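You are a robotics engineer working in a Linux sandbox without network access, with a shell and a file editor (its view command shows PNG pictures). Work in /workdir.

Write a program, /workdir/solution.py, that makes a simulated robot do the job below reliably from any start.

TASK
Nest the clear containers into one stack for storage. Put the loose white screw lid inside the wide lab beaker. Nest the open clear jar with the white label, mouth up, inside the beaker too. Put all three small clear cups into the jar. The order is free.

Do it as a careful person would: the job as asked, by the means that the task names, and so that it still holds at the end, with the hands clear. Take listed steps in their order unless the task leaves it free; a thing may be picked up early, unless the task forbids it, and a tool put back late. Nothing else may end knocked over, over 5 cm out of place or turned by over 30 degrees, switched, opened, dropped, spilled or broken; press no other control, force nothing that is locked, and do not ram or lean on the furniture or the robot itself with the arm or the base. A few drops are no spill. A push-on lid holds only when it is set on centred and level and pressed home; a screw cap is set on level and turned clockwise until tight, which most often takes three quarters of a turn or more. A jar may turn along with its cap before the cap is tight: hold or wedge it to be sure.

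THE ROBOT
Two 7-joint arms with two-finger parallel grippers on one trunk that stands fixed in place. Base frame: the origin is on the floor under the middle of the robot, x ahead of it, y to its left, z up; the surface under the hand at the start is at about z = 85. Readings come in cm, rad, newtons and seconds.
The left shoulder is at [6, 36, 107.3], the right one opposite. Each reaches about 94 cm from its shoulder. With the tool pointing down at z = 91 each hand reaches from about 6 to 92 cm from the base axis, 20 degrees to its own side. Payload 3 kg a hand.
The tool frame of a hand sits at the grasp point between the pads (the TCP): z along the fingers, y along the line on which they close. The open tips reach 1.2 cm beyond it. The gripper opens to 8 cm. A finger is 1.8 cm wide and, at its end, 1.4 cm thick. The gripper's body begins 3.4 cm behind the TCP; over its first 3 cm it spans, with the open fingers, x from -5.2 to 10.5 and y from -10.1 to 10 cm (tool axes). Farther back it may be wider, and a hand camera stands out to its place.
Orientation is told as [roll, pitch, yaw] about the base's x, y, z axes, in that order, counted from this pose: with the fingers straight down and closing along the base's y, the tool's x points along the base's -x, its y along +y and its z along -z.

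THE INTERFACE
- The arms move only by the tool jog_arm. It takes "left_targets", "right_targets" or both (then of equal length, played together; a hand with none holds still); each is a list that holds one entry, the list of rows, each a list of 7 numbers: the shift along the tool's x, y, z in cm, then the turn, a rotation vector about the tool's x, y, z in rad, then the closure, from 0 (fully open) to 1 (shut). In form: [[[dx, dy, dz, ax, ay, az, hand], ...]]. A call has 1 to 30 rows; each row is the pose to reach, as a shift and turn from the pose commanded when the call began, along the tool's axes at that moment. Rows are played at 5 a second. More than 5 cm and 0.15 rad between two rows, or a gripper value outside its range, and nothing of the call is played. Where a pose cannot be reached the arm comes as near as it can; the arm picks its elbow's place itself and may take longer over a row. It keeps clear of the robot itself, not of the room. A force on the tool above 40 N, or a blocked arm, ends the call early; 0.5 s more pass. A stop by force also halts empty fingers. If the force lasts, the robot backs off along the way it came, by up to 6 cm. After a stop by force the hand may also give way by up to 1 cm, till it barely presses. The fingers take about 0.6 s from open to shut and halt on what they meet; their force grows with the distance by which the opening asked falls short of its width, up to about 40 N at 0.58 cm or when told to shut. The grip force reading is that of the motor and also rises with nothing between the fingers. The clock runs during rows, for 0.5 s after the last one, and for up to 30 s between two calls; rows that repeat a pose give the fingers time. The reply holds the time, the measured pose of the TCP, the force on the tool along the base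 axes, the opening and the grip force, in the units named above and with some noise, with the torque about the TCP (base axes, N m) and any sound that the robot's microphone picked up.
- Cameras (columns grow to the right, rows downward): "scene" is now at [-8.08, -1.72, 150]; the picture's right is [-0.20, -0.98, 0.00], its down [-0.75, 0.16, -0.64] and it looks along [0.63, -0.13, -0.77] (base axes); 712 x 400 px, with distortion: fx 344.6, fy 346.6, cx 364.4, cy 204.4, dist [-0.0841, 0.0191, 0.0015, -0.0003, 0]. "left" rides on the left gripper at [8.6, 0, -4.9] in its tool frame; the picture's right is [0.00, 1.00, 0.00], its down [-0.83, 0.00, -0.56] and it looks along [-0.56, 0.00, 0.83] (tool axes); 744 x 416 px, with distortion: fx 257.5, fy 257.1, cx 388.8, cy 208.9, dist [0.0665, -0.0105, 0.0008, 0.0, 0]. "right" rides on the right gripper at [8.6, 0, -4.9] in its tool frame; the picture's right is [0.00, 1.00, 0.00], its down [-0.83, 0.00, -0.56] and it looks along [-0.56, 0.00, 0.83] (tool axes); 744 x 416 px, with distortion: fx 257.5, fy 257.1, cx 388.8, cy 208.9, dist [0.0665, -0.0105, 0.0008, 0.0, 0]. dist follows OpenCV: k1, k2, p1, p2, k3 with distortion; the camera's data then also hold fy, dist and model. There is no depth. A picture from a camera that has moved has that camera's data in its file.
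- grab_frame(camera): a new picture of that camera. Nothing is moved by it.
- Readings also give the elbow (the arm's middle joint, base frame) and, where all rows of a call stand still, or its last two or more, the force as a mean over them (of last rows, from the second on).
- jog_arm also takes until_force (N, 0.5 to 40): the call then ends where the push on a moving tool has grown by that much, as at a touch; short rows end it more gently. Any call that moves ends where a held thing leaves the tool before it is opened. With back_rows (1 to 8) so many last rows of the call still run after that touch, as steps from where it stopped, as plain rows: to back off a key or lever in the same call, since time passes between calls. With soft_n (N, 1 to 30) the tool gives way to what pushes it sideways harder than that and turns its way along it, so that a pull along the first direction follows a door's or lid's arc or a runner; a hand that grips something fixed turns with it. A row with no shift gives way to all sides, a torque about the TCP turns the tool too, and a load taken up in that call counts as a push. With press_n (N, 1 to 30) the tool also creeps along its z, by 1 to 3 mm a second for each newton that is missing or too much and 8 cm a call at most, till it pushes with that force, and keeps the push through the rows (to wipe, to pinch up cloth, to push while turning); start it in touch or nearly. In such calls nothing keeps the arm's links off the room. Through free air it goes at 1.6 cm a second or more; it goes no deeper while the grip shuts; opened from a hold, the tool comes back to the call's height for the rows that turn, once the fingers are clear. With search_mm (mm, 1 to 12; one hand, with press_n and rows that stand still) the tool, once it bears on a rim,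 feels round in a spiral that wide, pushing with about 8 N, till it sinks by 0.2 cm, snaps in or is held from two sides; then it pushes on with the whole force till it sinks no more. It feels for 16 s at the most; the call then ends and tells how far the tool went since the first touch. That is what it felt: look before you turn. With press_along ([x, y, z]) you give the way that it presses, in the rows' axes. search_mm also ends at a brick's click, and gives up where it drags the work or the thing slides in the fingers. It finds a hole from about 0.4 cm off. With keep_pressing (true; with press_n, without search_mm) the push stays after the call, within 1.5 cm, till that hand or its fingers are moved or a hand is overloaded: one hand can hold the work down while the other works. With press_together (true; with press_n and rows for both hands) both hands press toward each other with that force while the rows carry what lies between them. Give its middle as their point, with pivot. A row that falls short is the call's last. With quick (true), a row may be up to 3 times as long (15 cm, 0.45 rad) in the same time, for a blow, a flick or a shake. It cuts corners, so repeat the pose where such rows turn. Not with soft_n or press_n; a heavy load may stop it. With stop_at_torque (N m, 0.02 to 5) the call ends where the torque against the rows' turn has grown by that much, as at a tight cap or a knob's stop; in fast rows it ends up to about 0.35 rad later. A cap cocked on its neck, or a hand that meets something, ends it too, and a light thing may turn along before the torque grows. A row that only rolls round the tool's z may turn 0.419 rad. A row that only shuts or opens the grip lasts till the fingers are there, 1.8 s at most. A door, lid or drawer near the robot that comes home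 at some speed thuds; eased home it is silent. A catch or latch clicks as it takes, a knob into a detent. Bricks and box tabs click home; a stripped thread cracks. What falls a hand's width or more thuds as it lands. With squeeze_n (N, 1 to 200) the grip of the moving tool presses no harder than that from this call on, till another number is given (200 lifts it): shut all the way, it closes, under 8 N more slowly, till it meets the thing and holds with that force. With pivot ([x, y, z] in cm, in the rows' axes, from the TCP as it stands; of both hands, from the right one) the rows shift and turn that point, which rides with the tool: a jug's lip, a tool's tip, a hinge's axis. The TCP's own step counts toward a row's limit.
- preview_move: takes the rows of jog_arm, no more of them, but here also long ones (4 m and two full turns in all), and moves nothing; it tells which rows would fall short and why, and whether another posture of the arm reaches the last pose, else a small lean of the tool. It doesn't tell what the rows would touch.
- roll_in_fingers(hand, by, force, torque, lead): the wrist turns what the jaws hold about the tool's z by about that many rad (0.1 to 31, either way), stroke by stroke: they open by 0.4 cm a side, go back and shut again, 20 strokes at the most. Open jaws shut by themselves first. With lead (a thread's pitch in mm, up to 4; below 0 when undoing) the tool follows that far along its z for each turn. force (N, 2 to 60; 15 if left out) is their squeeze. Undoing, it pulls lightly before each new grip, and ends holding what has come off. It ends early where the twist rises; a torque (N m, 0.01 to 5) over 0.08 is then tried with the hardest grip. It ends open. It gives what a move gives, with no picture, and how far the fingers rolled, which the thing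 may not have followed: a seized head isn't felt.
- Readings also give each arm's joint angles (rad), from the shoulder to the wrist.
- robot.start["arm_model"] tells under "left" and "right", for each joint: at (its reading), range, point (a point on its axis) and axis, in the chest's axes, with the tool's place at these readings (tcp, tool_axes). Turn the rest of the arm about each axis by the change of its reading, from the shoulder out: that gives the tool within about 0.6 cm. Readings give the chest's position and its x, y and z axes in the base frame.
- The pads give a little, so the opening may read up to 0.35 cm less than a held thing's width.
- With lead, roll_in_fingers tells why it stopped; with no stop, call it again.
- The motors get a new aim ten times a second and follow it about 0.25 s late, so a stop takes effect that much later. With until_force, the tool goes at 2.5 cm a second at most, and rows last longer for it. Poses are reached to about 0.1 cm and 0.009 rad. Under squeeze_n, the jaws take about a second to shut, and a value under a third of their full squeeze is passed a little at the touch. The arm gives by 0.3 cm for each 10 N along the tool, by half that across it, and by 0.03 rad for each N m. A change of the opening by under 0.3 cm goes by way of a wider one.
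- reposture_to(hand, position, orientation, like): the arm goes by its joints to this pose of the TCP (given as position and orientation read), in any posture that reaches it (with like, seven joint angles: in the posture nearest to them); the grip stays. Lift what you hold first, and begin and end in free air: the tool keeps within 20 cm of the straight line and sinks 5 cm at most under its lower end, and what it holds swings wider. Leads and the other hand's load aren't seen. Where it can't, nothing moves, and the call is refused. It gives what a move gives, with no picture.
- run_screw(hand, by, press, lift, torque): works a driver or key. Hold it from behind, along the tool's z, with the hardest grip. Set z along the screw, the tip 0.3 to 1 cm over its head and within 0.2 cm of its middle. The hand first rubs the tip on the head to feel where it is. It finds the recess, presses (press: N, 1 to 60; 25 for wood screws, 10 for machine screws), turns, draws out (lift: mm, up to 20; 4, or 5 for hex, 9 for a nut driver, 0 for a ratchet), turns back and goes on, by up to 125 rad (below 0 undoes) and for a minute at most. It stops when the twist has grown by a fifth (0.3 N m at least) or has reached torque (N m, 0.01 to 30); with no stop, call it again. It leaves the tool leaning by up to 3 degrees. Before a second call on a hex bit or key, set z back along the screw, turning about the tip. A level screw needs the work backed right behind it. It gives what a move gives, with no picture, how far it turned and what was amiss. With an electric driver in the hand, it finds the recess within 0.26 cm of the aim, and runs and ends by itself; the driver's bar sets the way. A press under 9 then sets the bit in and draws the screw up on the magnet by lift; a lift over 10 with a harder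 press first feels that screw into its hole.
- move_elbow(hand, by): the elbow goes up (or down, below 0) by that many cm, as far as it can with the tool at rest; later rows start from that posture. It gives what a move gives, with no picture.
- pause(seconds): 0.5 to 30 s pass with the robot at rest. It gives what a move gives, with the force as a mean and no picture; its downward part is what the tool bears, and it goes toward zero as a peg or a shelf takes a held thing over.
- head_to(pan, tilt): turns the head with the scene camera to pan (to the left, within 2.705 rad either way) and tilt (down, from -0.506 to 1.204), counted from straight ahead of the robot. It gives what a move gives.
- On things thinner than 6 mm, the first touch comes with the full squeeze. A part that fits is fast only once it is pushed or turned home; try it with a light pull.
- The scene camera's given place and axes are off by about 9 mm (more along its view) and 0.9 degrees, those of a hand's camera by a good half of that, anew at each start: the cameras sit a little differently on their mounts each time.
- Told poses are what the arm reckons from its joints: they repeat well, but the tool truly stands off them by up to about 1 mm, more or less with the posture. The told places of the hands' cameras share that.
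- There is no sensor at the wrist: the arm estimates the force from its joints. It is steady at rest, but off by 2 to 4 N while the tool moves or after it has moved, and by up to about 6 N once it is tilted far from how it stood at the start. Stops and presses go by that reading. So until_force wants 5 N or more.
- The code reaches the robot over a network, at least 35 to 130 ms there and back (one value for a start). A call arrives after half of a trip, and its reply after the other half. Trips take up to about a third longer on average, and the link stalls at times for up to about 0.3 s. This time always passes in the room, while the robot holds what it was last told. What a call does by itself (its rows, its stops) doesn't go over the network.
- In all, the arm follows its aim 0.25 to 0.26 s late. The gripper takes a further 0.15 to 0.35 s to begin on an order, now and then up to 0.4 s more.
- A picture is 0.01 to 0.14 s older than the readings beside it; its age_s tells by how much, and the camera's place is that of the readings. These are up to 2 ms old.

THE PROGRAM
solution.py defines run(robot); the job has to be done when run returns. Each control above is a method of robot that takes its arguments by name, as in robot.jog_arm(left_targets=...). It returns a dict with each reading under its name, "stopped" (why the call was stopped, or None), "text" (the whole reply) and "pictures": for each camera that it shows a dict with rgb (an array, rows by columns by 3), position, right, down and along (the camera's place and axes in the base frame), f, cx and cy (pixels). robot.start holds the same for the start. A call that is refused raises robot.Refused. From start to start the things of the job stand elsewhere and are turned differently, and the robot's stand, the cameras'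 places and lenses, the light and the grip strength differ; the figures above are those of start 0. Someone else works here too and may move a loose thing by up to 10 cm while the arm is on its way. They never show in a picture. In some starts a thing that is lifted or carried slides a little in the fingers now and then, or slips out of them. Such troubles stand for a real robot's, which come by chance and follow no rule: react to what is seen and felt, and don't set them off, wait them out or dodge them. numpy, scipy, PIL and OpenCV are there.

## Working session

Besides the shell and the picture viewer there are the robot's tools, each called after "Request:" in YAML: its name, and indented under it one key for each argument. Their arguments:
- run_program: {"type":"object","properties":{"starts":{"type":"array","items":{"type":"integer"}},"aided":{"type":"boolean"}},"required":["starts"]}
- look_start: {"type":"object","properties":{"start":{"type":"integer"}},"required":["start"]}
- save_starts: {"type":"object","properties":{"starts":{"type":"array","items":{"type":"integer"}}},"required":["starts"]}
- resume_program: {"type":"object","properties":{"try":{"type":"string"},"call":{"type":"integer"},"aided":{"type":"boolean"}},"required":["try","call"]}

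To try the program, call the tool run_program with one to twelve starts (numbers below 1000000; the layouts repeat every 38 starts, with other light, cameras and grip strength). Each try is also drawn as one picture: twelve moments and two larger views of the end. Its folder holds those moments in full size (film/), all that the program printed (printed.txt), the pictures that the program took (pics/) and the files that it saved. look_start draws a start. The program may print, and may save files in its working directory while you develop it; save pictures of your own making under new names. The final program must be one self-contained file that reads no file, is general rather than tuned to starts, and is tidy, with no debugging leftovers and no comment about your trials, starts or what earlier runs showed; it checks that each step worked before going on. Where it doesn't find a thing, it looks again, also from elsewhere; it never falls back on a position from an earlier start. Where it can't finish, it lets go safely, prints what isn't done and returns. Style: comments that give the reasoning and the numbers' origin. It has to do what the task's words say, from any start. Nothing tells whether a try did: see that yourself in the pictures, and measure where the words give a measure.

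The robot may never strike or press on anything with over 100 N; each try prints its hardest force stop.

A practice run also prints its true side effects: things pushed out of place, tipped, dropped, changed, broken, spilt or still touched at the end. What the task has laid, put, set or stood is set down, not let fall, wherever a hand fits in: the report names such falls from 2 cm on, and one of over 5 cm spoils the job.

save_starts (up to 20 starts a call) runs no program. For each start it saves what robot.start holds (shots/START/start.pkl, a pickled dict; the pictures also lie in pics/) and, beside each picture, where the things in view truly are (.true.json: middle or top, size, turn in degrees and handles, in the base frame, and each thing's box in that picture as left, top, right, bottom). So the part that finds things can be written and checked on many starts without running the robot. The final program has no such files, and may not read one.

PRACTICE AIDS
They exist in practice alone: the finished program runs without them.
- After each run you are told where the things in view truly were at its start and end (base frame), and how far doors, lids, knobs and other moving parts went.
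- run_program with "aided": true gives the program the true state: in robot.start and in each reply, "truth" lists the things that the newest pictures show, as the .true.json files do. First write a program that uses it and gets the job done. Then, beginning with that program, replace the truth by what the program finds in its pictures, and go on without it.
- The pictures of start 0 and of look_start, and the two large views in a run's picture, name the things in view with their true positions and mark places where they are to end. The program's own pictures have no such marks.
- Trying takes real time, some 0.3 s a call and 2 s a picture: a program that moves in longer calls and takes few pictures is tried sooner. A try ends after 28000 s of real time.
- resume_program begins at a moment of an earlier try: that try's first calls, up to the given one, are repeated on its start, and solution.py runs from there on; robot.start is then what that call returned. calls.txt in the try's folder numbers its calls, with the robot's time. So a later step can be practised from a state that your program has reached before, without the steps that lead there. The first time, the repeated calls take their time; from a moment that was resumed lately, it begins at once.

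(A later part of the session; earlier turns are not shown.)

```bash
cd /workdir; ls; ls dev; wc -l dev/*.py; cat dev/base2.py dev/two.py dev/lean.py
```

```text
dev
pics
runs
shots
solution.py
start0
tools_list.py
v
aid.py
base.py
base2.py
cam.py
e1.py
e10.py
e11.py
e12.py
e13.py
e14.py
e15.py
e16.py
e17.py
e18.py
e19.py
e2.py
e20.py
e21.py
e22.py
e23.py
e24.py
e25.py
e26.py
e27.py
e28.py
e29.py
e3.py
e30.py
e31.py
e32.py
e33.py
e4.py
e5.py
e6.py
e7.py
e8.py
e9.py
kin.py
lay.py
lean.py
mont.py
two.py
   18 dev/aid.py
   41 dev/base.py
   66 dev/base2.py
   24 dev/cam.py
   28 dev/e1.py
   16 dev/e10.py
    9 dev/e11.py
   12 dev/e12.py
   17 dev/e13.py
   14 dev/e14.py
   13 dev/e15.py
   24 dev/e16.py
   20 dev/e17.py
   16 dev/e18.py
   16 dev/e19.py
   36 dev/e2.py
   24 dev/e20.py
   18 dev/e21.py
   38 dev/e22.py
   13 dev/e23.py
   40 dev/e24.py
   25 dev/e25.py
   15 dev/e26.py
   14 dev/e27.py
    4 dev/e28.py
   24 dev/e29.py
   26 dev/e3.py
   21 dev/e30.py
    4 dev/e31.py
   40 dev/e32.py
   13 dev/e33.py
   40 dev/e4.py
   24 dev/e5.py
   33 dev/e6.py
   42 dev/e7.py
   29 dev/e8.py
   17 dev/e9.py
   30 dev/kin.py
   10 dev/lay.py
   10 dev/lean.py
   11 dev/mont.py
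   56 dev/two.py
  991 total
import numpy as np, pickle, time
from scipy.spatial.transform import Rotation as Rot
R0=np.diag([-1.,1,-1])
def ori2R(o): return Rot.from_euler('xyz',o).as_matrix()@R0
def toolR(yaw=0,tilt=0,spin=0):
    return Rot.from_euler('z',yaw).as_matrix()@Rot.from_euler('y',-tilt).as_matrix()@Rot.from_euler('z',spin).as_matrix()@R0
class Bot:
    h='right'; rad=4; quiet=False
    def __init__(s,robot,grip=None):
        s.r=robot; s.last=robot.pause(seconds=.5); s.grip=grip or {'left':0.,'right':0.}; s.log=[]
        s.cmd={h:s.pose(h) for h in('left','right')}
    def pose(s,h=None):
        h=h or s.h; return np.array(s.last[h+'_position']),ori2R(s.last[h+'_orientation'])
    def z(s): return s.pose()[0][2]
    def jog(s,rows,**k):
        h=s.h; s.last=s.r.jog_arm(**{h+'_targets':[rows]},**k)
        p,R=s.cmd[h]; s.cmd[h]=(p+R@rows[-1][:3],R@Rot.from_rotvec(rows[-1][3:6]).as_matrix())
        if s.last['stopped']: print('STOP',s.last['stopped'][:90]); s.cmd[h]=s.pose()
        elif np.linalg.norm(s.pose()[0]-s.cmd[h][0])>1.5 or Rot.from_matrix(s.pose()[1].T@s.cmd[h][1]).magnitude()>.1:
            print('SHORT',s.last['text'][-200:]); s.cmd[h]=s.pose()
        elif 'press_n' in k:
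            p,R=s.cmd[h]; m=s.pose()[0]; f=np.array(s.last[h+'_wrist_force'])
            s.cmd[h]=(p+R[:,2]*((m-p)@R[:,2]-.03*f@R[:,2]),R)
        return s.last
    def move(s,p,R=None,g=None,step=3.5,astep=.12,**k):
        h=s.h; p0,Rc=s.cmd[h]
        if R is None: R=Rc
        if g is not None: s.grip[h]=g
        d=Rc.T@(np.array(p,float)-p0); rv=Rot.from_matrix(Rc.T@R).as_rotvec()
        n=int(min(30,max(1,np.ceil(np.linalg.norm(d)/step),np.ceil(np.linalg.norm(rv)/astep))))
        return s.jog([[*map(float,d*i/n),*map(float,rv*i/n),float(s.grip[h])] for i in range(1,n+1)],**k)
    def go(s,p,R=None,tol=.045,**k):
        s.move(p,R,**k)
        for i in range(4):
            e=np.array(p)-s.pose()[0]
            if np.abs(e[:2]).max()<tol and abs(e[2])<.12: break
            s.move(s.cmd[s.h][0]+e*.8)
    def down(s,z,**k):
        return s.move(s.cmd[s.h][0]+[0,0,z-s.z()],**k)
    def hand(s,g,n=3,**k):
        s.grip[s.h]=g
        return s.jog([[0,0,0,0,0,0,float(g)]]*n,**k)
    def snap(s,c=None,tag=''):
        c=c or s.h; r=s.r.grab_frame(camera=c); s.last={**s.last,**r}
        s.log.append((tag,c,s.last)); return r
    def save(s): pickle.dump(s.log,open('log.pkl','wb'))
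    def w(s): return s.last[s.h+'_grip_width']
    def f(s): return s.last[s.h+'_wrist_force']
    def pr(s,tag=''):
        r=s.snap(); P=s.pose()[0]
        T=sorted((t for t in r['truth'] if t['name'] in('purge cup','nozzle tip jar') and np.linalg.norm((P-t['centre'])[:2])<s.rad),key=lambda t:(t['name'],t['centre'][2]))
        if not T: return
        o=np.array(T[0]['centre'])*[1,1,0]
        print(tag,'z%.2f'%P[2],' | '.join('%s%+.0f%+.0f %.1f %s/%.0f'%(t['name'][0],*((t['centre']-o)[:2]*10),t['centre'][2],t.get('tilt'),t.get('yaw')) for t in T))
    def find(s,p,z=87,name='purge cup'):
        T=[t for t in s.snap()['truth'] if t['name']==name]
        return min(T,key=lambda t:np.linalg.norm(np.array(t['centre'])-[*p,z]))
    def near(s,*a): return np.array(s.find(*a)['centre'][:2])
    def pick(s,p,z,R,sq=10,pre=0.2,name='purge cup',zc=87):
        for k in range(5):
            s.move([*p,z+6],R,g=pre); t=s.find(p,zc,name); q=np.array(t['centre'][:2])
            if t['tilt']>20: raise SystemExit('lying')
            if np.linalg.norm(q-p)>.5: p=q; continue
            p=q; s.go([*p,z+1.5],R); s.down(z); s.hand(1.,squeeze_n=sq)
            if s.w()>3: return p
            s.hand(pre)
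RB=toolR(tilt=np.radians(80))
def rel(b,tag=''):
    T=b.snap('right')['truth']
    J=[t for t in T if t['name']=='nozzle tip jar']
    if not J: print(tag,'no jar'); return
    J=J[0]
    C=sorted(((np.array(t['centre'])-J['centre'],t) for t in T if t['name']=='purge cup' and np.linalg.norm((np.array(t['centre'])-J['centre'])[:2])<3),key=lambda e:e[0][2])
    print(tag,'A%.1f Jt%s'%(b.pose('right')[0][2],J.get('tilt')),'|'.join('%+.0f%+.0f %.1f t%s y%d'%(*(c[:2]*10),t['centre'][2],t.get('tilt'),(t['yaw']-J['yaw'])%36) for c,t in C))
    return C
def path(b,poses,**k):
    p0,Rc=b.cmd[b.h]
    return b.jog([[*map(float,Rc.T@(p-p0)),*map(float,Rot.from_matrix(Rc.T@R).as_rotvec()),float(b.grip[b.h])] for p,R in poses],**k)
def wobble(b,J,z,zend,amp=.11,feed=.15,fmax=5,n=8,zp=93.2,maxrev=25,R=None,twist=0,show=1):
    R=toolR() if R is None else R
    f0=b.f()[2]; a0=0
    for rev in range(maxrev):
        dz=feed if b.f()[2]-f0<fmax else 0; P=[]
        for i in range(1,n+1):
            a=2*np.pi*i/n; m=amp*min(1,rev+i/n); G=Rot.from_rotvec([m*np.cos(a),m*np.sin(a),0]).as_matrix()@Rot.from_rotvec([0,0,twist*np.sin(rev+i/n)]).as_matrix()
            P.append((np.array([*J,zp])+G@[0,0,z-dz*i/n-zp],G@R))
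        z-=dz; path(b,P)
        if rev%show==show-1: rel(b,'f%.0f'%(b.f()[2]-f0))
        if z<zend or b.last['stopped']: break
    path(b,[(np.array([*J,z]),R)]*2); rel(b,'end')
    return z
def lean(J,z,R,t,tw=0,zp=93.4,off=0):
    # bottom swings toward the tool's -x (away from the camera)
    G=Rot.from_rotvec(-t*R[:,1]).as_matrix(); Q=G@R@Rot.from_rotvec([0,0,tw]).as_matrix()
    return np.array([*J,zp])-off*R[:,0]+G@[0,0,z-zp],Q
def twist(b,J,z,zend,R,t=.15,amp=.14,feed=.15,fmax=2.5,maxrev=16,show=3):
    path(b,[lean(J,z,R,t*k/3) for k in(1,2,3)]); f0=b.f()[2]
    for rev in range(maxrev):
        dz=feed if b.f()[2]-f0<fmax else -feed/2
        path(b,[lean(J,z-dz*i/8,R,t,amp*np.sin(i*np.pi/4)) for i in range(1,9)]); z-=dz
        if rev%show==show-1: rel(b,'f%.0f'%(b.f()[2]-f0))
        if z<zend or b.last['stopped']: break
    rel(b,'end'); return z
def inj(b,tag=''):
    T=b.snap()['truth']; P,Q=b.pose()
    J=[t for t in T if t['name']=='nozzle tip jar']
    if not J: print(tag,'no jar'); return
    J=J[0]; G=Q@R0
    C=sorted(((G.T@(np.array(t['centre'])-J['centre']),t) for t in T if t['name']=='purge cup' and np.linalg.norm(np.array(t['centre'])-J['centre'])<8),key=lambda e:e[0][2])
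    print(tag,'|'.join('%+.0f%+.0f %.1f'%(*(c[:2]*10),c[2]+89.4) for c,t in C)); return [c[2]+89.4 for c,t in C]
def tumble(b,J,tilts=(55,70,85),turns=2):
    R=toolR(); b.move([*J,102],R,g=.1); J=b.near(J,89.4,'nozzle tip jar'); b.go([*J,98.5],R); b.down(94.0); b.hand(1.,squeeze_n=20); inj(b,'grip')
    P=np.array([62,-12,110.]); b.move([*J,106],R); b.move(P,R)
    for t in tilts:
        T=lambda s:toolR(tilt=np.radians(t),spin=s)
        b.move(P,T(0),astep=.14); inj(b,'t%d'%t)
        for k in range(turns):
            for s in(-1.6,0,1.6,0): b.move(P,T(s),astep=.4)
            inj(b,' roll')
        b.move(P,R,astep=.14); c=inj(b,'up')
        if not c or c[-1]<90.6: break
    b.move([*J,106],R); b.move([*J,95],R); b.down(94.0,step=.3); b.hand(.1); b.down(103); rel(b,'down')
def rx(a): return Rot.from_rotvec([a,0,0]).as_matrix()
def rz(a): return Rot.from_rotvec([0,0,a]).as_matrix()
BETA=np.radians(13); G=rx(BETA)
def state(b,tag):
    T=b.snap('right')['truth']; J=[t for t in T if t['name']=='nozzle tip jar'][0]
    C=sorted(((G.T@(np.array(t['centre'])-J['centre'])+[0,0,89.4],t) for t in T if t['name']=='purge cup' and np.linalg.norm(np.array(t['centre'])-J['centre'])<9 and (t['centre'][2]>87.3)),key=lambda e:e[0][2])
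    if tag: print(tag,'Jt%s'%J['tilt'],'|'.join('%+.0f%+.0f %.1f t%s y%d'%(*(c[:2]*10),c[2],t['tilt'],(t['yaw']-J['yaw'])%36) for c,t in C))
    return np.array(J['centre'])+G@[0,0,4.4],[c[2] for c,t in C]
def at(M,h,t=.11,tw=0):
    Q=rx(BETA-t); return M+Q@[0,0,h],Q@rz(tw)@toolR()
```

```bash
cd /workdir; cat dev/e32.py dev/kin.py dev/cam.py dev/lay.py; python3 dev/lay.py
```

```text
def rx(a): return Rot.from_rotvec([a,0,0]).as_matrix()
def rz(a): return Rot.from_rotvec([0,0,a]).as_matrix()
BETA=np.radians(13); G=rx(BETA)
def state(b,tag):
    T=b.snap('right')['truth']; J=[t for t in T if t['name']=='nozzle tip jar'][0]
    C=sorted(((G.T@(np.array(t['centre'])-J['centre'])+[0,0,89.4],t) for t in T if t['name']=='purge cup' and np.linalg.norm(np.array(t['centre'])-J['centre'])<9 and (t['centre'][2]>87.3)),key=lambda e:e[0][2])
    if tag: print(tag,'Jt%s'%J['tilt'],'|'.join('%+.0f%+.0f %.1f t%s y%d'%(*(c[:2]*10),c[2],t['tilt'],(t['yaw']-J['yaw'])%36) for c,t in C))
    return np.array(J['centre'])+G@[0,0,4.4],[c[2] for c,t in C]
def at(M,h,t=.11,tw=0):
    Q=rx(BETA-t); return M+Q@[0,0,h],Q@rz(tw)@toolR()
def screw(b,M,h,hend,feed=.15,amp=.14,fmax=3,n=16,t=.12,stop=None):
    f0=b.f()[2]
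    for rev in range(n):
        dz=feed if b.f()[2]-f0<fmax else 0
        path(b,[at(M,h-dz*i/8,t,amp*np.sin(i*np.pi/4)) for i in range(1,9)]); h-=dz
        c=state(b,'f%.0f h%.1f'%(b.f()[2]-f0,h) if rev%4==3 else '')[1]
        if h<hend or b.last['stopped'] or (stop and stop(c)): break
    state(b,'end%d h%.1f f%.0f'%(rev,h,b.f()[2]-f0)); return h
def run(robot):
    b=Bot(robot); R=toolR(); W=np.array([59.3,-1])
    rng=np.random.default_rng(int(robot.start['pictures']['scene']['rgb'].sum()))
    b.h='left'; b.move([45,30,118],R)
    b.h='right'; J=np.array([64,3.])
    a=b.pick(J,94.1,R,sq=20,pre=.1,name='nozzle tip jar',zc=89.4)
    b.move([*a,94.6],R); b.go([*W,94.6],R); b.down(94.05,step=.3); b.hand(.1); b.down(104); J=b.near(W,89.4,'nozzle tip jar'); b.move([62,-22,108],R)
    b.h='left'; b.move([46,10,112],RB,astep=.14); b.move([48,J[1],92.5],RB); b.go([J[0]-4,J[1],91.2],RB); b.go([*J,90.5],RB,step=1)
    b.hand(1.,squeeze_n=25); E=np.array([J[0],J[1]-2.8,85]); p=b.cmd['left'][0]-E
    path(b,[(E+rx(BETA*k/5)@p-[0,0,.01*k],rx(BETA*k/5)@RB) for k in range(1,6)]); b.h='right'; top=0
    for i,a in enumerate(([68,-7],[65,-25],[59,-26])):
        b.move([*a,106],R,step=4.5)
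        a=b.pick(np.array(a),89.65,R,sq=15); b.move([*a,91],R); b.move([66,-9,91],R); b.move([66,-9,103],R); b.move([*J,103],R)
        if b.w()<3: return
        M=state(b,'')[0]+[*rng.normal(0,.04,2),0]; h=max(3.5,top-93.8+2.6+4.6); b.move(*at(M,h+1,.06)); b.go(*at(M,h,.06))
        if b.w()<3: return
        if top>91.6 or i==2:
            h=top-93.8+2.6+3.; b.move(*at(M,h),step=.4); state(b,'in')
            h=screw(b,M,h,1.75,stop=lambda c:i==1 and c[0]<88)
        if i<2 and state(b,'')[1][:1]<[88] or i==0: b.move(*at(M,1.7),step=.4)
        b.hand(.35); b.move(*at(M,10)); top=state(b,'put')[1][-1]
        if top>93 and i<2: break
import numpy as np
from scipy.spatial.transform import Rotation as Rot
def rod(a,t):
    K=np.array([[0,-a[2],a[1]],[a[2],0,-a[0]],[-a[1],a[0],0]])
    return np.eye(3)+np.sin(t)*K+(1-np.cos(t))*K@K
class Arm:
    def __init__(s,start,h):
        m=start['arm_model'][h]; C=np.array(start['chest axes']).T; o=np.array(start['chest position'])
        s.at=np.array(m['at']); s.lo,s.hi=np.array(m['range']).T
        s.pt=np.array(m['point'])@C.T+o; ax=np.array(m['axis'])@C.T; s.ax=ax/np.linalg.norm(ax,axis=1)[:,None]
        s.tcp=C@m['tcp']+o; s.R=Rot.from_matrix(C@np.array(m['tool_axes']).T).as_matrix()
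    def fk(s,q):
        R=np.eye(3); t=np.zeros(3); P=[]; A=[]
        for i in range(7):
            P.append(R@s.pt[i]+t); A.append(R@s.ax[i])
            Q=rod(s.ax[i],q[i]-s.at[i]); t=t+R@(s.pt[i]-Q@s.pt[i]); R=R@Q
        return R@s.tcp+t,R@s.R,np.array(P),np.array(A)
    def ik(s,p,R,q,margin=.08,it=60):
        q=np.array(q,float); lo,hi=s.lo+margin,s.hi-margin
        for k in range(it):
            t,Q,P,A=s.fk(q); e=np.r_[(p-t)/30,Rot.from_matrix(R@Q.T).as_rotvec()]
            if np.abs(e).max()<1e-3: return q
            J=np.vstack([np.cross(A,t-P).T/30,A.T])
            for r in range(2):
                d=J.T@np.linalg.solve(J@J.T+1e-3*np.eye(6),e)
                hit=((q<=lo)&(d<0))|((q>=hi)&(d>0))
                if not hit.any(): break
                J[:,hit]=0
            q=np.clip(q+d*min(1,.4/np.abs(d).max()),lo,hi)
        return None
import numpy as np, cv2
def proj(pic,P):
    P=np.asarray(P,float)
    d=P-np.asarray(pic['position'])
    z=d@pic['along']; x=d@pic['right']/z; y=d@pic['down']/z
    k1,k2,p1,p2,k3=pic['dist']; r2=x*x+y*y; f=1+r2*(k1+r2*(k2+r2*k3))
    xd=x*f+2*p1*x*y+p2*(r2+2*x*x); yd=y*f+p1*(r2+2*y*y)+2*p2*x*y
    return np.stack([pic['f']*xd+pic['cx'],pic['fy']*yd+pic['cy']],-1)
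def ray(pic,uv):
    K=np.array([[pic['f'],0,pic['cx']],[0,pic['fy'],pic['cy']],[0,0,1]])
    n=cv2.undistortPointsIter(np.asarray(uv,float).reshape(-1,1,2),K,np.asarray(pic['dist'],float),None,None,(3,50,1e-9))[:,0]
    return n[:,:1]*pic['right']+n[:,1:]*pic['down']+pic['along']
def plane(pic,c,u,v,w,h,s):
    a=(np.arange(int(w*s))+.5)/s-w/2; b=(np.arange(int(h*s))+.5)/s-h/2
    P=np.array(c,float)+a[None,:,None]*np.array(u,float)+b[:,None,None]*np.array(v,float)
    uv=proj(pic,P).astype(np.float32)
    im=cv2.remap(pic['rgb'][...,::-1],uv[...,0],uv[...,1],cv2.INTER_CUBIC)
    return im
def grid(im,w,h,s,col=(0,255,255)):
    im=im.copy()
    for i in range(-int(w/2),int(w/2)+1):
        for j in range(-int(h/2),int(h/2)+1):
            cv2.circle(im,(int((i+w/2)*s),int((j+h/2)*s)),2 if (i%5==0 and j%5==0) else 1,col if (i or j) else (0,0,255),-1)
    return im
import json,pickle,numpy as np
def layout(s):
    th={}
    for c in ['scene','left','right']:
        for t in json.load(open(f'/workdir/shots/{s}/pics/000_{c}.true.json'))['things']: th[(t['name'],tuple(t['centre']))]=t
    return list(th.values())
if __name__=='__main__':
  for s in range(28):
    T=layout(s); f=lambda n:' '.join('(%.0f,%.0f)'%tuple(t['centre'][:2]) for t in T if t['name']==n and t['centre'][2]<96)
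    print(s,'L',f('lid'),'B',f('lab beaker'),'J',f('nozzle tip jar'),'C',f('purge cup'))
0 L (66,-8) B (64,3) J (63,16) C (71,13) (72,-24) (73,-13)
1 L (71,2) B (74,16) J (80,-6) C (78,1) (89,-6) (89,4)
2 L (61,-8) B (63,4) J (67,14) C (74,1) (66,-22) (61,-39)
3 L (66,-8) B (66,24) J (66,12) C (74,-8) (77,5) (70,-22)
4 L (66,-8) B (74,1) J (73,-9) C (69,14) (70,-17) (85,-5)
5 L (66,-3) B (72,22) J (82,7) C (74,-2) (73,-23) (62,5)
6 L (71,2) B (83,4) J (76,33) C (77,20) (94,-28) (70,-13)
7 L (61,-8) B (75,-7) J (66,11) C (58,6) (63,-30) (79,-35)
8 L (71,2) B (72,20) J (89,-6) C (77,-1) (89,2) (76,-12)
9 L (66,2) B (75,14) J (77,2) C (68,22) (85,-29) (73,-20)
10 L (61,2) B (68,32) J (70,12) C (75,4) (79,-25) (57,-18)
11 L (61,-8) B (65,20) J (77,7) C (58,0) (85,-22) (71,-5)
12 L (71,-3) B (76,10) J (68,22) C (78,-1) (77,-19) (70,-15)
13 L (61,2) B (72,10) J (58,20) C (69,20) (65,-24) (76,-2)
14 L (66,-8) B (80,3) J (70,14) C (81,-10) (89,-30) (70,-23)
15 L (71,-3) B (76,11) J (87,9) C (86,2) (81,-33) (89,-12)
16 L (66,-8) B (72,6) J (71,15) C (79,-5) (84,-15) (66,-20)
17 L (71,-8) B (73,9) J (77,18) C (78,-7) (71,-36) (71,-22)
18 L (71,-3) B (74,20) J (85,8) C (83,-1) (71,-31) (77,-12)
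19 L (61,-8) B (60,13) J (64,3) C (68,-7) (65,-25) (59,-26)
20 L (61,-3) B (61,19) J (69,-8) C (75,-2) (73,-30) (60,-23)
21 L (66,2) B (65,22) J (80,-3) C (72,8) (70,-15) (68,-24)
22 L (71,-8) B (74,1) J (69,16) C (85,-11) (74,-20) (73,-34)
23 L (71,-3) B (72,17) J (82,7) C (83,-1) (86,-10) (68,-26)
24 L (66,-3) B (68,23) J (81,8) C (78,-5) (70,-23) (76,-30)
25 L (61,-3) B (68,26) J (68,14) C (60,17) (72,-9) (58,-12)
26 L (71,-3) B (76,7) J (78,16) C (79,-1) (71,-26) (68,-34)
27 L (66,-3) B (64,28) J (76,8) C (63,7) (83,-4) (75,-12)
```

View /workdir/start0/pics/000_scene.png

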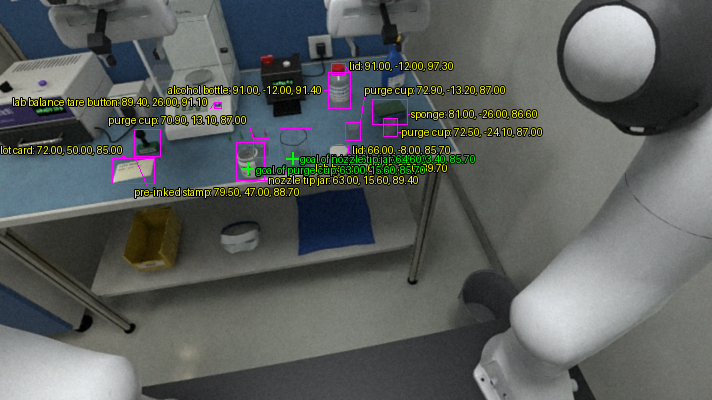

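```bash
cd /workdir; ls runs | tail -30; ls runs/037_start133 runs/037_start133/film; ls v | tail -20; cat shots/0/pics/000_left.true.json | head -80
```

```text
028_start152
028_start38
028_start76
029_start190
029_start228
029_start266
029_start304
029_start342
030_start0
031_start19
032_start57
033_start57
034_start133
034_start171
034_start209
034_start247
034_start95
035_start133
035_start171
035_start209
035_start247
035_start95
036_start247
037_start133
037_start171
037_start209
037_start247
037_start95
038_start171
039_start133
runs/037_start133:
calls.txt
film
film.png
pics
printed.txt
solution.py

runs/037_start133/film:
00_0s.png
01_11s.png
02_28s.png
03_40s.png
04_53s.png
05_64s.png
06_80s.png
07_90s.png
08_102s.png
09_117s.png
10_138s.png
11_147s.png
a.png
b.png
m.png
{"time_s": 0.0, "things": [{"name": "lid", "centre": [66.0, -8.0, 85.7], "size": [5.2, 5.2, 1.5], "yaw": -90.0, "tilt": 0, "foot_top_z": [85.0, 86.5], "box": [102, 103, 137, 142]}, {"name": "lab beaker", "centre": [64.4, 3.3, 89.7], "size": [7.5, 7.1, 9.5], "yaw": 13.0, "tilt": 0, "foot_top_z": [85.0, 94.5], "box": [126, 86, 235, 163]}, {"name": "nozzle tip jar", "centre": [63.0, 15.6, 89.4], "size": [5.6, 5.6, 8.8], "yaw": -175.0, "tilt": 0, "foot_top_z": [85.0, 93.8], "box": [246, 82, 309, 140]}, {"name": "purge cup", "centre": [70.9, 13.1, 87.0], "size": [4.0, 3.8, 4.0], "yaw": -77.0, "tilt": 0, "foot_top_z": [85.0, 89.0], "box": [263, 146, 295, 176]}, {"name": "purge cup", "centre": [72.5, -24.1, 87.0], "size": [4.0, 3.8, 4.0], "yaw": 103.0, "tilt": 0, "foot_top_z": [85.0, 89.0], "box": [3, 153, 63, 185]}, {"name": "purge cup", "centre": [72.9, -13.2, 87.0], "size": [4.0, 3.8, 4.0], "yaw": 37.0, "tilt": 0, "foot_top_z": [85.0, 89.0], "box": [85, 155, 136, 187]}, {"name": "lid", "centre": [91.0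, -12.0, 97.3], "size": [4.0, 4.0, 1.6], "yaw": -90.0, "tilt": 0, "foot_top_z": [96.5, 98.1], "box": [114, 285, 152, 309]}, {"name": "sponge", "centre": [81.0, -26.0, 86.6], "corners": [[84.7, -29.9, 85.3], [83.2, -21.1, 85.3], [77.3, -22.1, 85.3], [78.8, -30.9, 86.7]], "top_z": 88.2, "box": [14, 187, 112, 234]}, {"name": "nozzle tip", "centre": [79.0, 23.0, 86.5], "size": [0.9, 0.9, 3.1], "yaw": -90.0, "tilt": 0, "foot_top_z": [85.0, 88.1], "box": [347, 193, 353, 205]}, {"name": "nozzle tip", "centre": [79.0, 19.5, 86.5], "size": [0.9, 0.9, 3.1], "yaw": -90.0, "tilt": 0, "foot_top_z": [85.0, 88.1], "box": [328, 193, 334, 205]}, {"name": "lab balance tare button", "centre": [89.4, 26.0, 91.1], "handles": [[89.4, 26.0, 91.2]], "moves": "slides", "axis": [0.38, 0.0, -0.93], "now": -0.0, "shut_open": [0.0, 0.2], "box": [361, 255, 373, 263]}, {"name": "alcohol bottle", "centre": [91.0, -12.0, 91.4], "size": [6.2, 6.2, 12.8], "yaw": -90.0, "tilt": 0, "foot_top_z": [85.0, 97.8], "box": [124, 235, 201, 297]}, {"name": "pre-inked stamp", "centre": [79.5, 47.0, 88.7], "size": [6.0, 2.9, 7.5], "yaw": -85.0, "tilt": 0, "foot_top_z": [85.0, 92.5], "box": [463, 191, 502, 226]}, {"name": "nozzle tip", "centre": [79.0, 16.0, 86.5], "size": [0.9, 0.9, 3.1], "yaw": -90.0, "tilt": 0, "foot_top_z": [85.0, 88.1], "box": [308, 193, 315, 205]}, {"name": "lot card", "centre": [72.0, 50.0, 85.0], "size": [10.5, 7.4, 0.0], "yaw": -86.0, "tilt": 0, "foot_top_z": [85.0, 85.0], "box": [472, 134, 546, 181]}, {"name": "nozzle tip", "centre": [79.0, 12.5, 86.5], "size": [0.9, 0.9, 3.1], "yaw": -90.0, "tilt": 0, "foot_top_z": [85.0, 88.1], "box": [287, 193, 296, 205]}]}
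```

```bash
cd /workdir; for i in 5 6 7 8 9 10 11 12 13; do echo "--- e$i"; head -c 900 dev/e$i.py; done | head -150
```

```text
--- e5
def pr(b,h='right',names=('purge cup',)):
    r=b.snap(h)
    print('    t=',b.last['clock'],[(t['centre'],t.get('tilt'),t.get('yaw')) for t in r['truth'] if t['name'] in names])
    return r
def run(robot):
    b=Bot(robot); h='right'
    b.move('left',[55,40,122],toolR())
    R=toolR()
    def near(r,p): return min((t['centre'] for t in things(r,'purge cup')),key=lambda c:np.linalg.norm(np.array(c)-[*p,87]))[:2]
    def pick(h,p,z,R,sq=8,pre=0.):
        b.move(h,[*p,104],R,g=pre); p=near(pr(b),p); b.go(h,[*p,z+3],R); b.go(h,[*p,z],R,step=1.5)
        b.hand(h,1.,squeeze_n=sq); b.show(h,'gripped')
        b.move(h,[*p,z+3],R,step=1); b.move(h,[*p,100],R); b.show(h,'lifted')
    pick(h,[72.5,-24.1],89.6,R,sq=10,pre=.2)
    B=near(pr(b),[72.9,-13.2])
    for d in ([.15,0],[.3,0],[0,.15],[0,.3],[-.25,0],[0,0]):
        p=np.array(B)+d
        b.go(h,[*p,94.5],R); b.move(h,[*p,94.0],R); b.--- e6
def pr(b,h='right',names=('purge cup',)):
    r=b.snap(h)
    print('    t=',b.last['clock'],[(t['centre'],t.get('tilt'),t.get('yaw')) for t in r['truth'] if t['name'] in names])
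    return r
def run(robot):
    b=Bot(robot); h='right'
    b.move('left',[55,40,122],toolR())
    R=toolR()
    def near(r,p): return min((t['centre'] for t in things(r,'purge cup')),key=lambda c:np.linalg.norm(np.array(c)-[*p,87]))[:2]
    def pick(h,p,z,R,sq=8,pre=0.):
        b.move(h,[*p,104],R,g=pre); p=near(pr(b),p); b.move(h,[*p,z+4],R); p=near(pr(b),p); b.go(h,[*p,z+3],R); b.go(h,[*p,z],R,step=1.5)
        b.hand(h,1.,squeeze_n=sq); b.show(h,'gripped')
        b.move(h,[*p,z+3],R,step=1); b.move(h,[*p,96],R); b.show(h,'lifted')
    pick(h,[72.5,-24.1],89.6,R,sq=10,pre=.2)
    p=near(pr(b),[72.9,-13.2])
    b.go(h,[*p,94.5],R); b.move(h,[*p,92.4],R,step=.5); b.hand(h,.4); b.move(h,[*p,94],R); pr(b)
    --- e7
def pr(b,h='right',names=('purge cup',)):
    r=b.snap(h)
    print('    t=',b.last['clock'],b.last[h+'_position'],b.last[h+'_grip_width'],[(t['centre'],t.get('tilt'),t.get('yaw')) for t in r['truth'] if t['name'] in names])
    return r
def run(robot):
    b=Bot(robot); h='right'
    b.move('left',[50,40,122],toolR())
    R=toolR()
    def cups(): return sorted([t['centre'] for t in things(pr(b),'purge cup')],key=lambda c:c[1])
    def near(p,z=87): return min(cups(),key=lambda c:np.linalg.norm(np.array(c)-[*p,z]))[:2]
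    def pick(p,z,sq=10,pre=0.2):
        for k in range(4):
            b.move(h,[*p,z+5],R,g=pre); q=near(p,z-2.6)
            if np.linalg.norm(np.array(q)-p)>.5: p=q; continue
            p=q; b.go(h,[*p,z],R,step=1.5); b.hand(h,1.,squeeze_n=sq)
            if b.last[h+'_grip_width']>3: return p
            b.hand(h,pre)
    b.move(h,[68,-20,105],R)
    def nest(a,p,zt--- e8
def run(robot):
    b=Aid(robot); h='right'; R=toolR()
    b.move('left',[50,40,122],toolR())
    b.move(h,[68,-20,105],R)
    a=[72.5,-24.1]
    for k in range(4):
        a=b.pick(a,89.6,R); b.move(h,[*a,95],R,step=1.5); b.move(h,[72.9,-13.2,95],R)
        if b.w()<3: continue
        p=b.near([72.9,-13.2])[:2]; b.go(h,[*p,94],R)
        if b.w()>3: break
    b.move(h,[*p,92.5],R,step=.5)
    for hold in (1,3):
        rows=[[0,0,.1*i,0,0,0,1.] for i in range(1,6)]+[[0,0,.5,0,0,0,1.]]
        b.jog(h,rows); b.show(h,'pressed')
        b.jog(h,[[0,0,-1.5,0,0,0,1.]]); b.pr('lifted')
        for i in range(hold):
            b.last=robot.pause(seconds=.5); b.pr('  wait')
        b.move(h,[*p,92.4],R,step=.5)
    b.move(h,[*p,104],R)
    J=[63,15.6]
    b.move(h,[*J,104],R); J=b.near(J,89.4,'nozzle tip jar')[:2]
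    for i in range(12):
        b.go(h,[*J,97],toolR(0,0,0) if i==0 else toolR--- e9
def run(robot):
    b=Aid(robot); h='right'; R=toolR()
    b.move('left',[50,40,122],toolR())
    b.move(h,[68,-20,105],R)
    a=[72.5,-24.1]
    for k in range(4):
        a=b.pick(a,89.6,R,sq=8); b.move(h,[*a,95],R,step=1.5); b.move(h,[72.9,-13.2,95],R)
        if b.w()<3: continue
        p=b.near([72.9,-13.2])[:2]; b.go(h,[*p,94],R)
        if b.w()>3: break
    b.move(h,[*p,92.5],R,step=.5); b.hand(h,.3); b.move(h,[*p,95],R)
    for k in range(3):
        p=b.pick(p,89.6,R,sq=8); b.move(h,[*p,102],R)
        J=[63,15.6]
        b.move(h,[*J,102],R); J=b.near(J,89.4,'nozzle tip jar')[:2]
        b.go(h,[*J,99],R); b.pr()
        if b.w()>3: break
--- e10
SPIN=0.0
def run(robot):
    b=Aid(robot); h='right'; R=toolR(spin=SPIN); b.grip[h]=1.
    b.last=robot.pause(seconds=.5)
    J=[63,15.6]
    b.go(h,[*J,98.9],R); b.pr('above')
    b.move(h,[*J,95.3],R,step=.4); b.show(h,'low'); b.pr('low')
    b.hand(h,.35); b.pr('released')
    b.move(h,[*J,99.5],R); b.hand(h,1-2.6/8); b.pr('up')
    z=98.3
    b.move(h,[*J,z],R)
    while z>95.1:
        z-=.4
        b.move(h,[*J,z],R,step=.2); b.pr('push F=%s'%b.last[h+'_wrist_force'][2])
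        if b.last[h+'_wrist_force'][2]>20: break
    b.move(h,[*J,102],R); b.pr('end')
--- e11
def run(robot):
    b=Aid(robot); h='right'; R=toolR(); b.grip[h]=1-2.6/8
    b.last=robot.pause(seconds=.5)
    J=[63,15.6]
    b.go(h,[*J,98.3],R); b.pr('above')
    b.move(h,[*J,97.85],R,step=.1); b.pr('touch F=%s'%b.last[h+'_wrist_force'][2])
    for k in range(1,13):
        b.move(h,[*J,97.8],toolR(spin=np.radians(4*k)),astep=.03); b.pr('turn %d F=%s'%(4*k,b.last[h+'_wrist_force'][2]))
    b.move(h,[*J,102],R); b.pr('end')
--- e12
def run(robot):
    b=Aid(robot); h='right'; R=toolR()
    b.move('left',[50,40,122],toolR())
    b.move(h,[68,-20,105],R)
    a=[72.5,-24.1]
    for k in range(4):
        a=b.pick(a,89.6,R,sq=8); b.move(h,[*a,102],R)
        J=[63,15.6]
        b.move(h,[*J,102],R); J=b.near(J,89.4,'nozzle tip jar')[:2]
        b.go(h,[*J,99],R); b.pr()
        if b.w()>3: break
    b.save()
--- e13
def run(robot):
    b=Aid(robot); h='right'; b.grip[h]=1.
    b.last=robot.pause(seconds=.5)
    J=[63,15.6]; a=-14
    R=toolR(spin=np.radians(a))
    b.go(h,[*J,98.9],R)
    b.move(h,[*J,95.4],R,step=.5)
    b.move(h,[*J,94.8],R,step=.1,until_force=5); b.show(h,'touch'); z0=b.pose(h)[0][2]
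    for k in range(10):
        b.go(h,[*J,z0+.05],R); b.pr('low')
        b.hand(h,1-4.4/8); b.pr('released')
        b.hand(h,1.,squeeze_n=6); b.pr('regrip')
        if b.w()<3: break
        b.move(h,[*J,z0+.5],R); b.pr('lifted')
```

```bash
cd /workdir; for r in runs/033* runs/035_start133 runs/035_start171 runs/037*; do echo "== $r"; head -c 1500 $r/printed.txt; done
```

```text
== runs/033_start57
in A97.1 Jt0 +2+5 87.4 t0 y15|+1+3 91.3 t8 y34|+0+0 94.5 t0 y23
f1 A97.0 Jt0 +2+5 87.4 t0 y15|+1+3 91.3 t8 y34|+0-1 94.4 t6 y23
f-0 A96.9 Jt0 +2+5 87.4 t0 y15|+1+3 91.2 t8 y34|-1-1 94.3 t6 y23
f-0 A96.7 Jt0 +1+5 87.4 t0 y15|+1+3 91.1 t8 y34|-1-1 94.1 t6 y23
f0 A96.6 Jt0 -1+5 87.4 t0 y15|-1+3 90.9 t7 y34|+0-1 94.0 t6 y23
f-1 A96.5 Jt0 -2+5 87.4 t0 y15|-1+3 90.9 t7 y34|-1+0 93.8 t7 y23
f-2 A96.3 Jt0 +0+4 87.4 t0 y15|+0+2 90.8 t6 y33|+0+0 93.7 t7 y22
f0 A96.2 Jt0 +0+6 87.4 t0 y16|+0+3 90.7 t9 y32|-1+0 93.5 t7 y22
f0 A96.0 Jt0 +0+5 87.5 t1 y13|+0+3 90.5 t8 y32|+0+0 93.3 t7 y22
f0 A95.8 Jt0 +2+4 87.5 t4 y11|+1+2 90.3 t6 y32|+0-1 93.2 t8 y22
f1 A95.7 Jt0 -1+1 87.4 t1 y17|-1+1 90.2 t1 y1|+0-1 93.1 t7 y22
f0 A95.6 Jt0 -1+2 87.5 t2 y22|+0+1 90.2 t2 y6|+0-1 92.9 t7 y22
f3 A95.4 Jt0 +0+1 87.5 t2 y31|+0+1 90.2 t2 y15|+0-1 92.8 t6 y22
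end A95.4 Jt0 +0-1 87.4 t0 y34|+0-1 90.1 t0 y18|+0-1 92.7 t0 y22
== runs/035_start133
put A104.0 Jt0 +5-1 87.4 t0 y33
STOP stopped in row 2 (right hand): the held thing left the tool; the commanded pose is now the
== runs/035_start171
STOP stopped in row 6 (right hand): the held thing left the tool; the commanded pose is now the
== runs/037_start133
put Jt14 -3-7 87.6 t7 y1
put Jt14 -3-6 87.6 t7 y2|+1-3 92.0 t5 y18
in Jt14 -3-7 87.6 t8 y2|+1-4 92.0 t6 y17|+1-0 95.1 t7 y16
f-0 h3.2 Jt14 -3-6 87.6 t7 y2|+1-2 91.9 t7 y16|+1+0 94.4 t6 y17
f5 h2.9 Jt14 -3-7 87.6 t8 y1|+1-3 92.0 t6 y15|+2-1 94.4 t6 y15
f4 h2.9 Jt14 -3-6 87.6 t8 y2|+2-3 91.9 t6 y20|+2+0 94.3 t6 y14
f5 h2.8 Jt14 -3-6 87.6 t8 y1|+2-2 91.9 t6 y21|+2+1 94.2 t6 y13
end15 h2.8 f5 Jt14 -3-6 87.6 t8 y1|+2-2 91.9 t6 y21|+2+1 94.2 t6 y13
put Jt14 -3-6 87.6 t8 y2|+2-2 91.9 t6 y22|+2+1 94.3 t6 y15
== runs/037_start171
put Jt13 +0-2 92.0 t5 y19
in Jt13 +0-2 92.0 t5 y19|+0+2 95.1 t7 y22
f2 h3.2 Jt13 +0-2 91.9 t5 y18|+0+1 94.5 t6 y22
f4 h2.8 Jt13 +1-2 91.9 t5 y18|+1+1 94.3 t6 y19
f3 h2.5 Jt13 +2-2 91.9 t5 y15|+2+0 94.3 t6 y20
f3 h2.3 Jt13 +1-2 91.9 t6 y13|+2+1 94.3 t6 y17
end15 h2.3 f3 Jt13 +1-2 91.9 t6 y13|+2+1 94.3 t6 y17
put Jt13 +2-2 92.0 t6 y13|+3+0 94.4 t6 y17
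== runs/037_start209
put Jt13 -1-7 87.6 t6 y27
put Jt13 -1-4 87.4 t13 y26|-1-3 91.2 t4 y29
in Jt13 -1-4 87.4 t13 y26|+0-2 91.2 t5 y29|+0+1 94.2 t6 y19
f2 h2.4 Jt13 -1-4 87.4 t13 y26|+0-2 91.1 t5 y28|+0+1 93.7 t5 y21
f3 h2.1 Jt13 -1-4 87.4 t13 y26|+0-2 91.0 t5 y29|+0+1 93.4 t5 y22
f3 h1.8 Jt13 +0-4 87.5 t13 y23|+0-3 90.8 t4 y29|+1+0 93.1 t4 y23
end14 h1.7 f5 Jt13 +0-4 87.5 t13 y22|+1-2 90.7 t4 y30|+1+1 93.1 t5 y22
put Jt13 +0-4 87.5 t13 y22|+0-2 90.8 t6 y30|+1+0 93.1 t6 y23
== runs/037_start247
put Jt13 +1-5 87.5 t12 y30
put Jt13 -1-4 87.5 t13 y33|-1-3 91.2 t7 y32
in Jt13 -1-4 87.5 t13 y34|+0-3 91.3 t5 y32|+0-0 94.2 t7 y19
f1 h2.4 Jt13 -1-4 87.5 t13 y33|+0-3 91.1 t5 y30|-1+1 93.7 t6 y20
f1 h2.0 Jt13 +0-4 87.5 t13 y32|+0-3 90.9 t5 y29|+0-0 93.3 t6 y22
end10 h1.7 f2 Jt13 +0-4 87.5 t13 y30|+0-3 90.7 t5 y29|+0+0 93.0 t6 y22
put Jt13 +0-4 87.5 t13 y30|+0-3 90.8 t6 y29|+0+0 93.1 t6 y23
== runs/037_start95
put Jt13 +2-4 87.4 t13 y35
put Jt13 -1-4 87.4 t13 y2|-1-3 91.2 t4 y32
in Jt13 -1-4 87.5 t13 y2|-1-3 91.2 t5 y31|+0+1 94.2 t7 y19
f-0 h2.4 Jt13 +0-4 87.5 t13 y1|+0-2 91.0 t5 y28|+0+0 93.6 t7 y20
f1 h1.8 Jt13 +0-4 87.5 t13 y0|+1-3 90.7 t5 y26|+0+0 93.1 t7 y21
end8 h1.7 f-1 Jt13 +0-4 87.4 t13 y0|+0-3 90.5 t5 y29|+0+1 92.9 t7 y22
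put Jt13 -1-2 87.5 t11 y33|-1-1 90.1 t10 y30|+0+0 92.6 t10 y23
```

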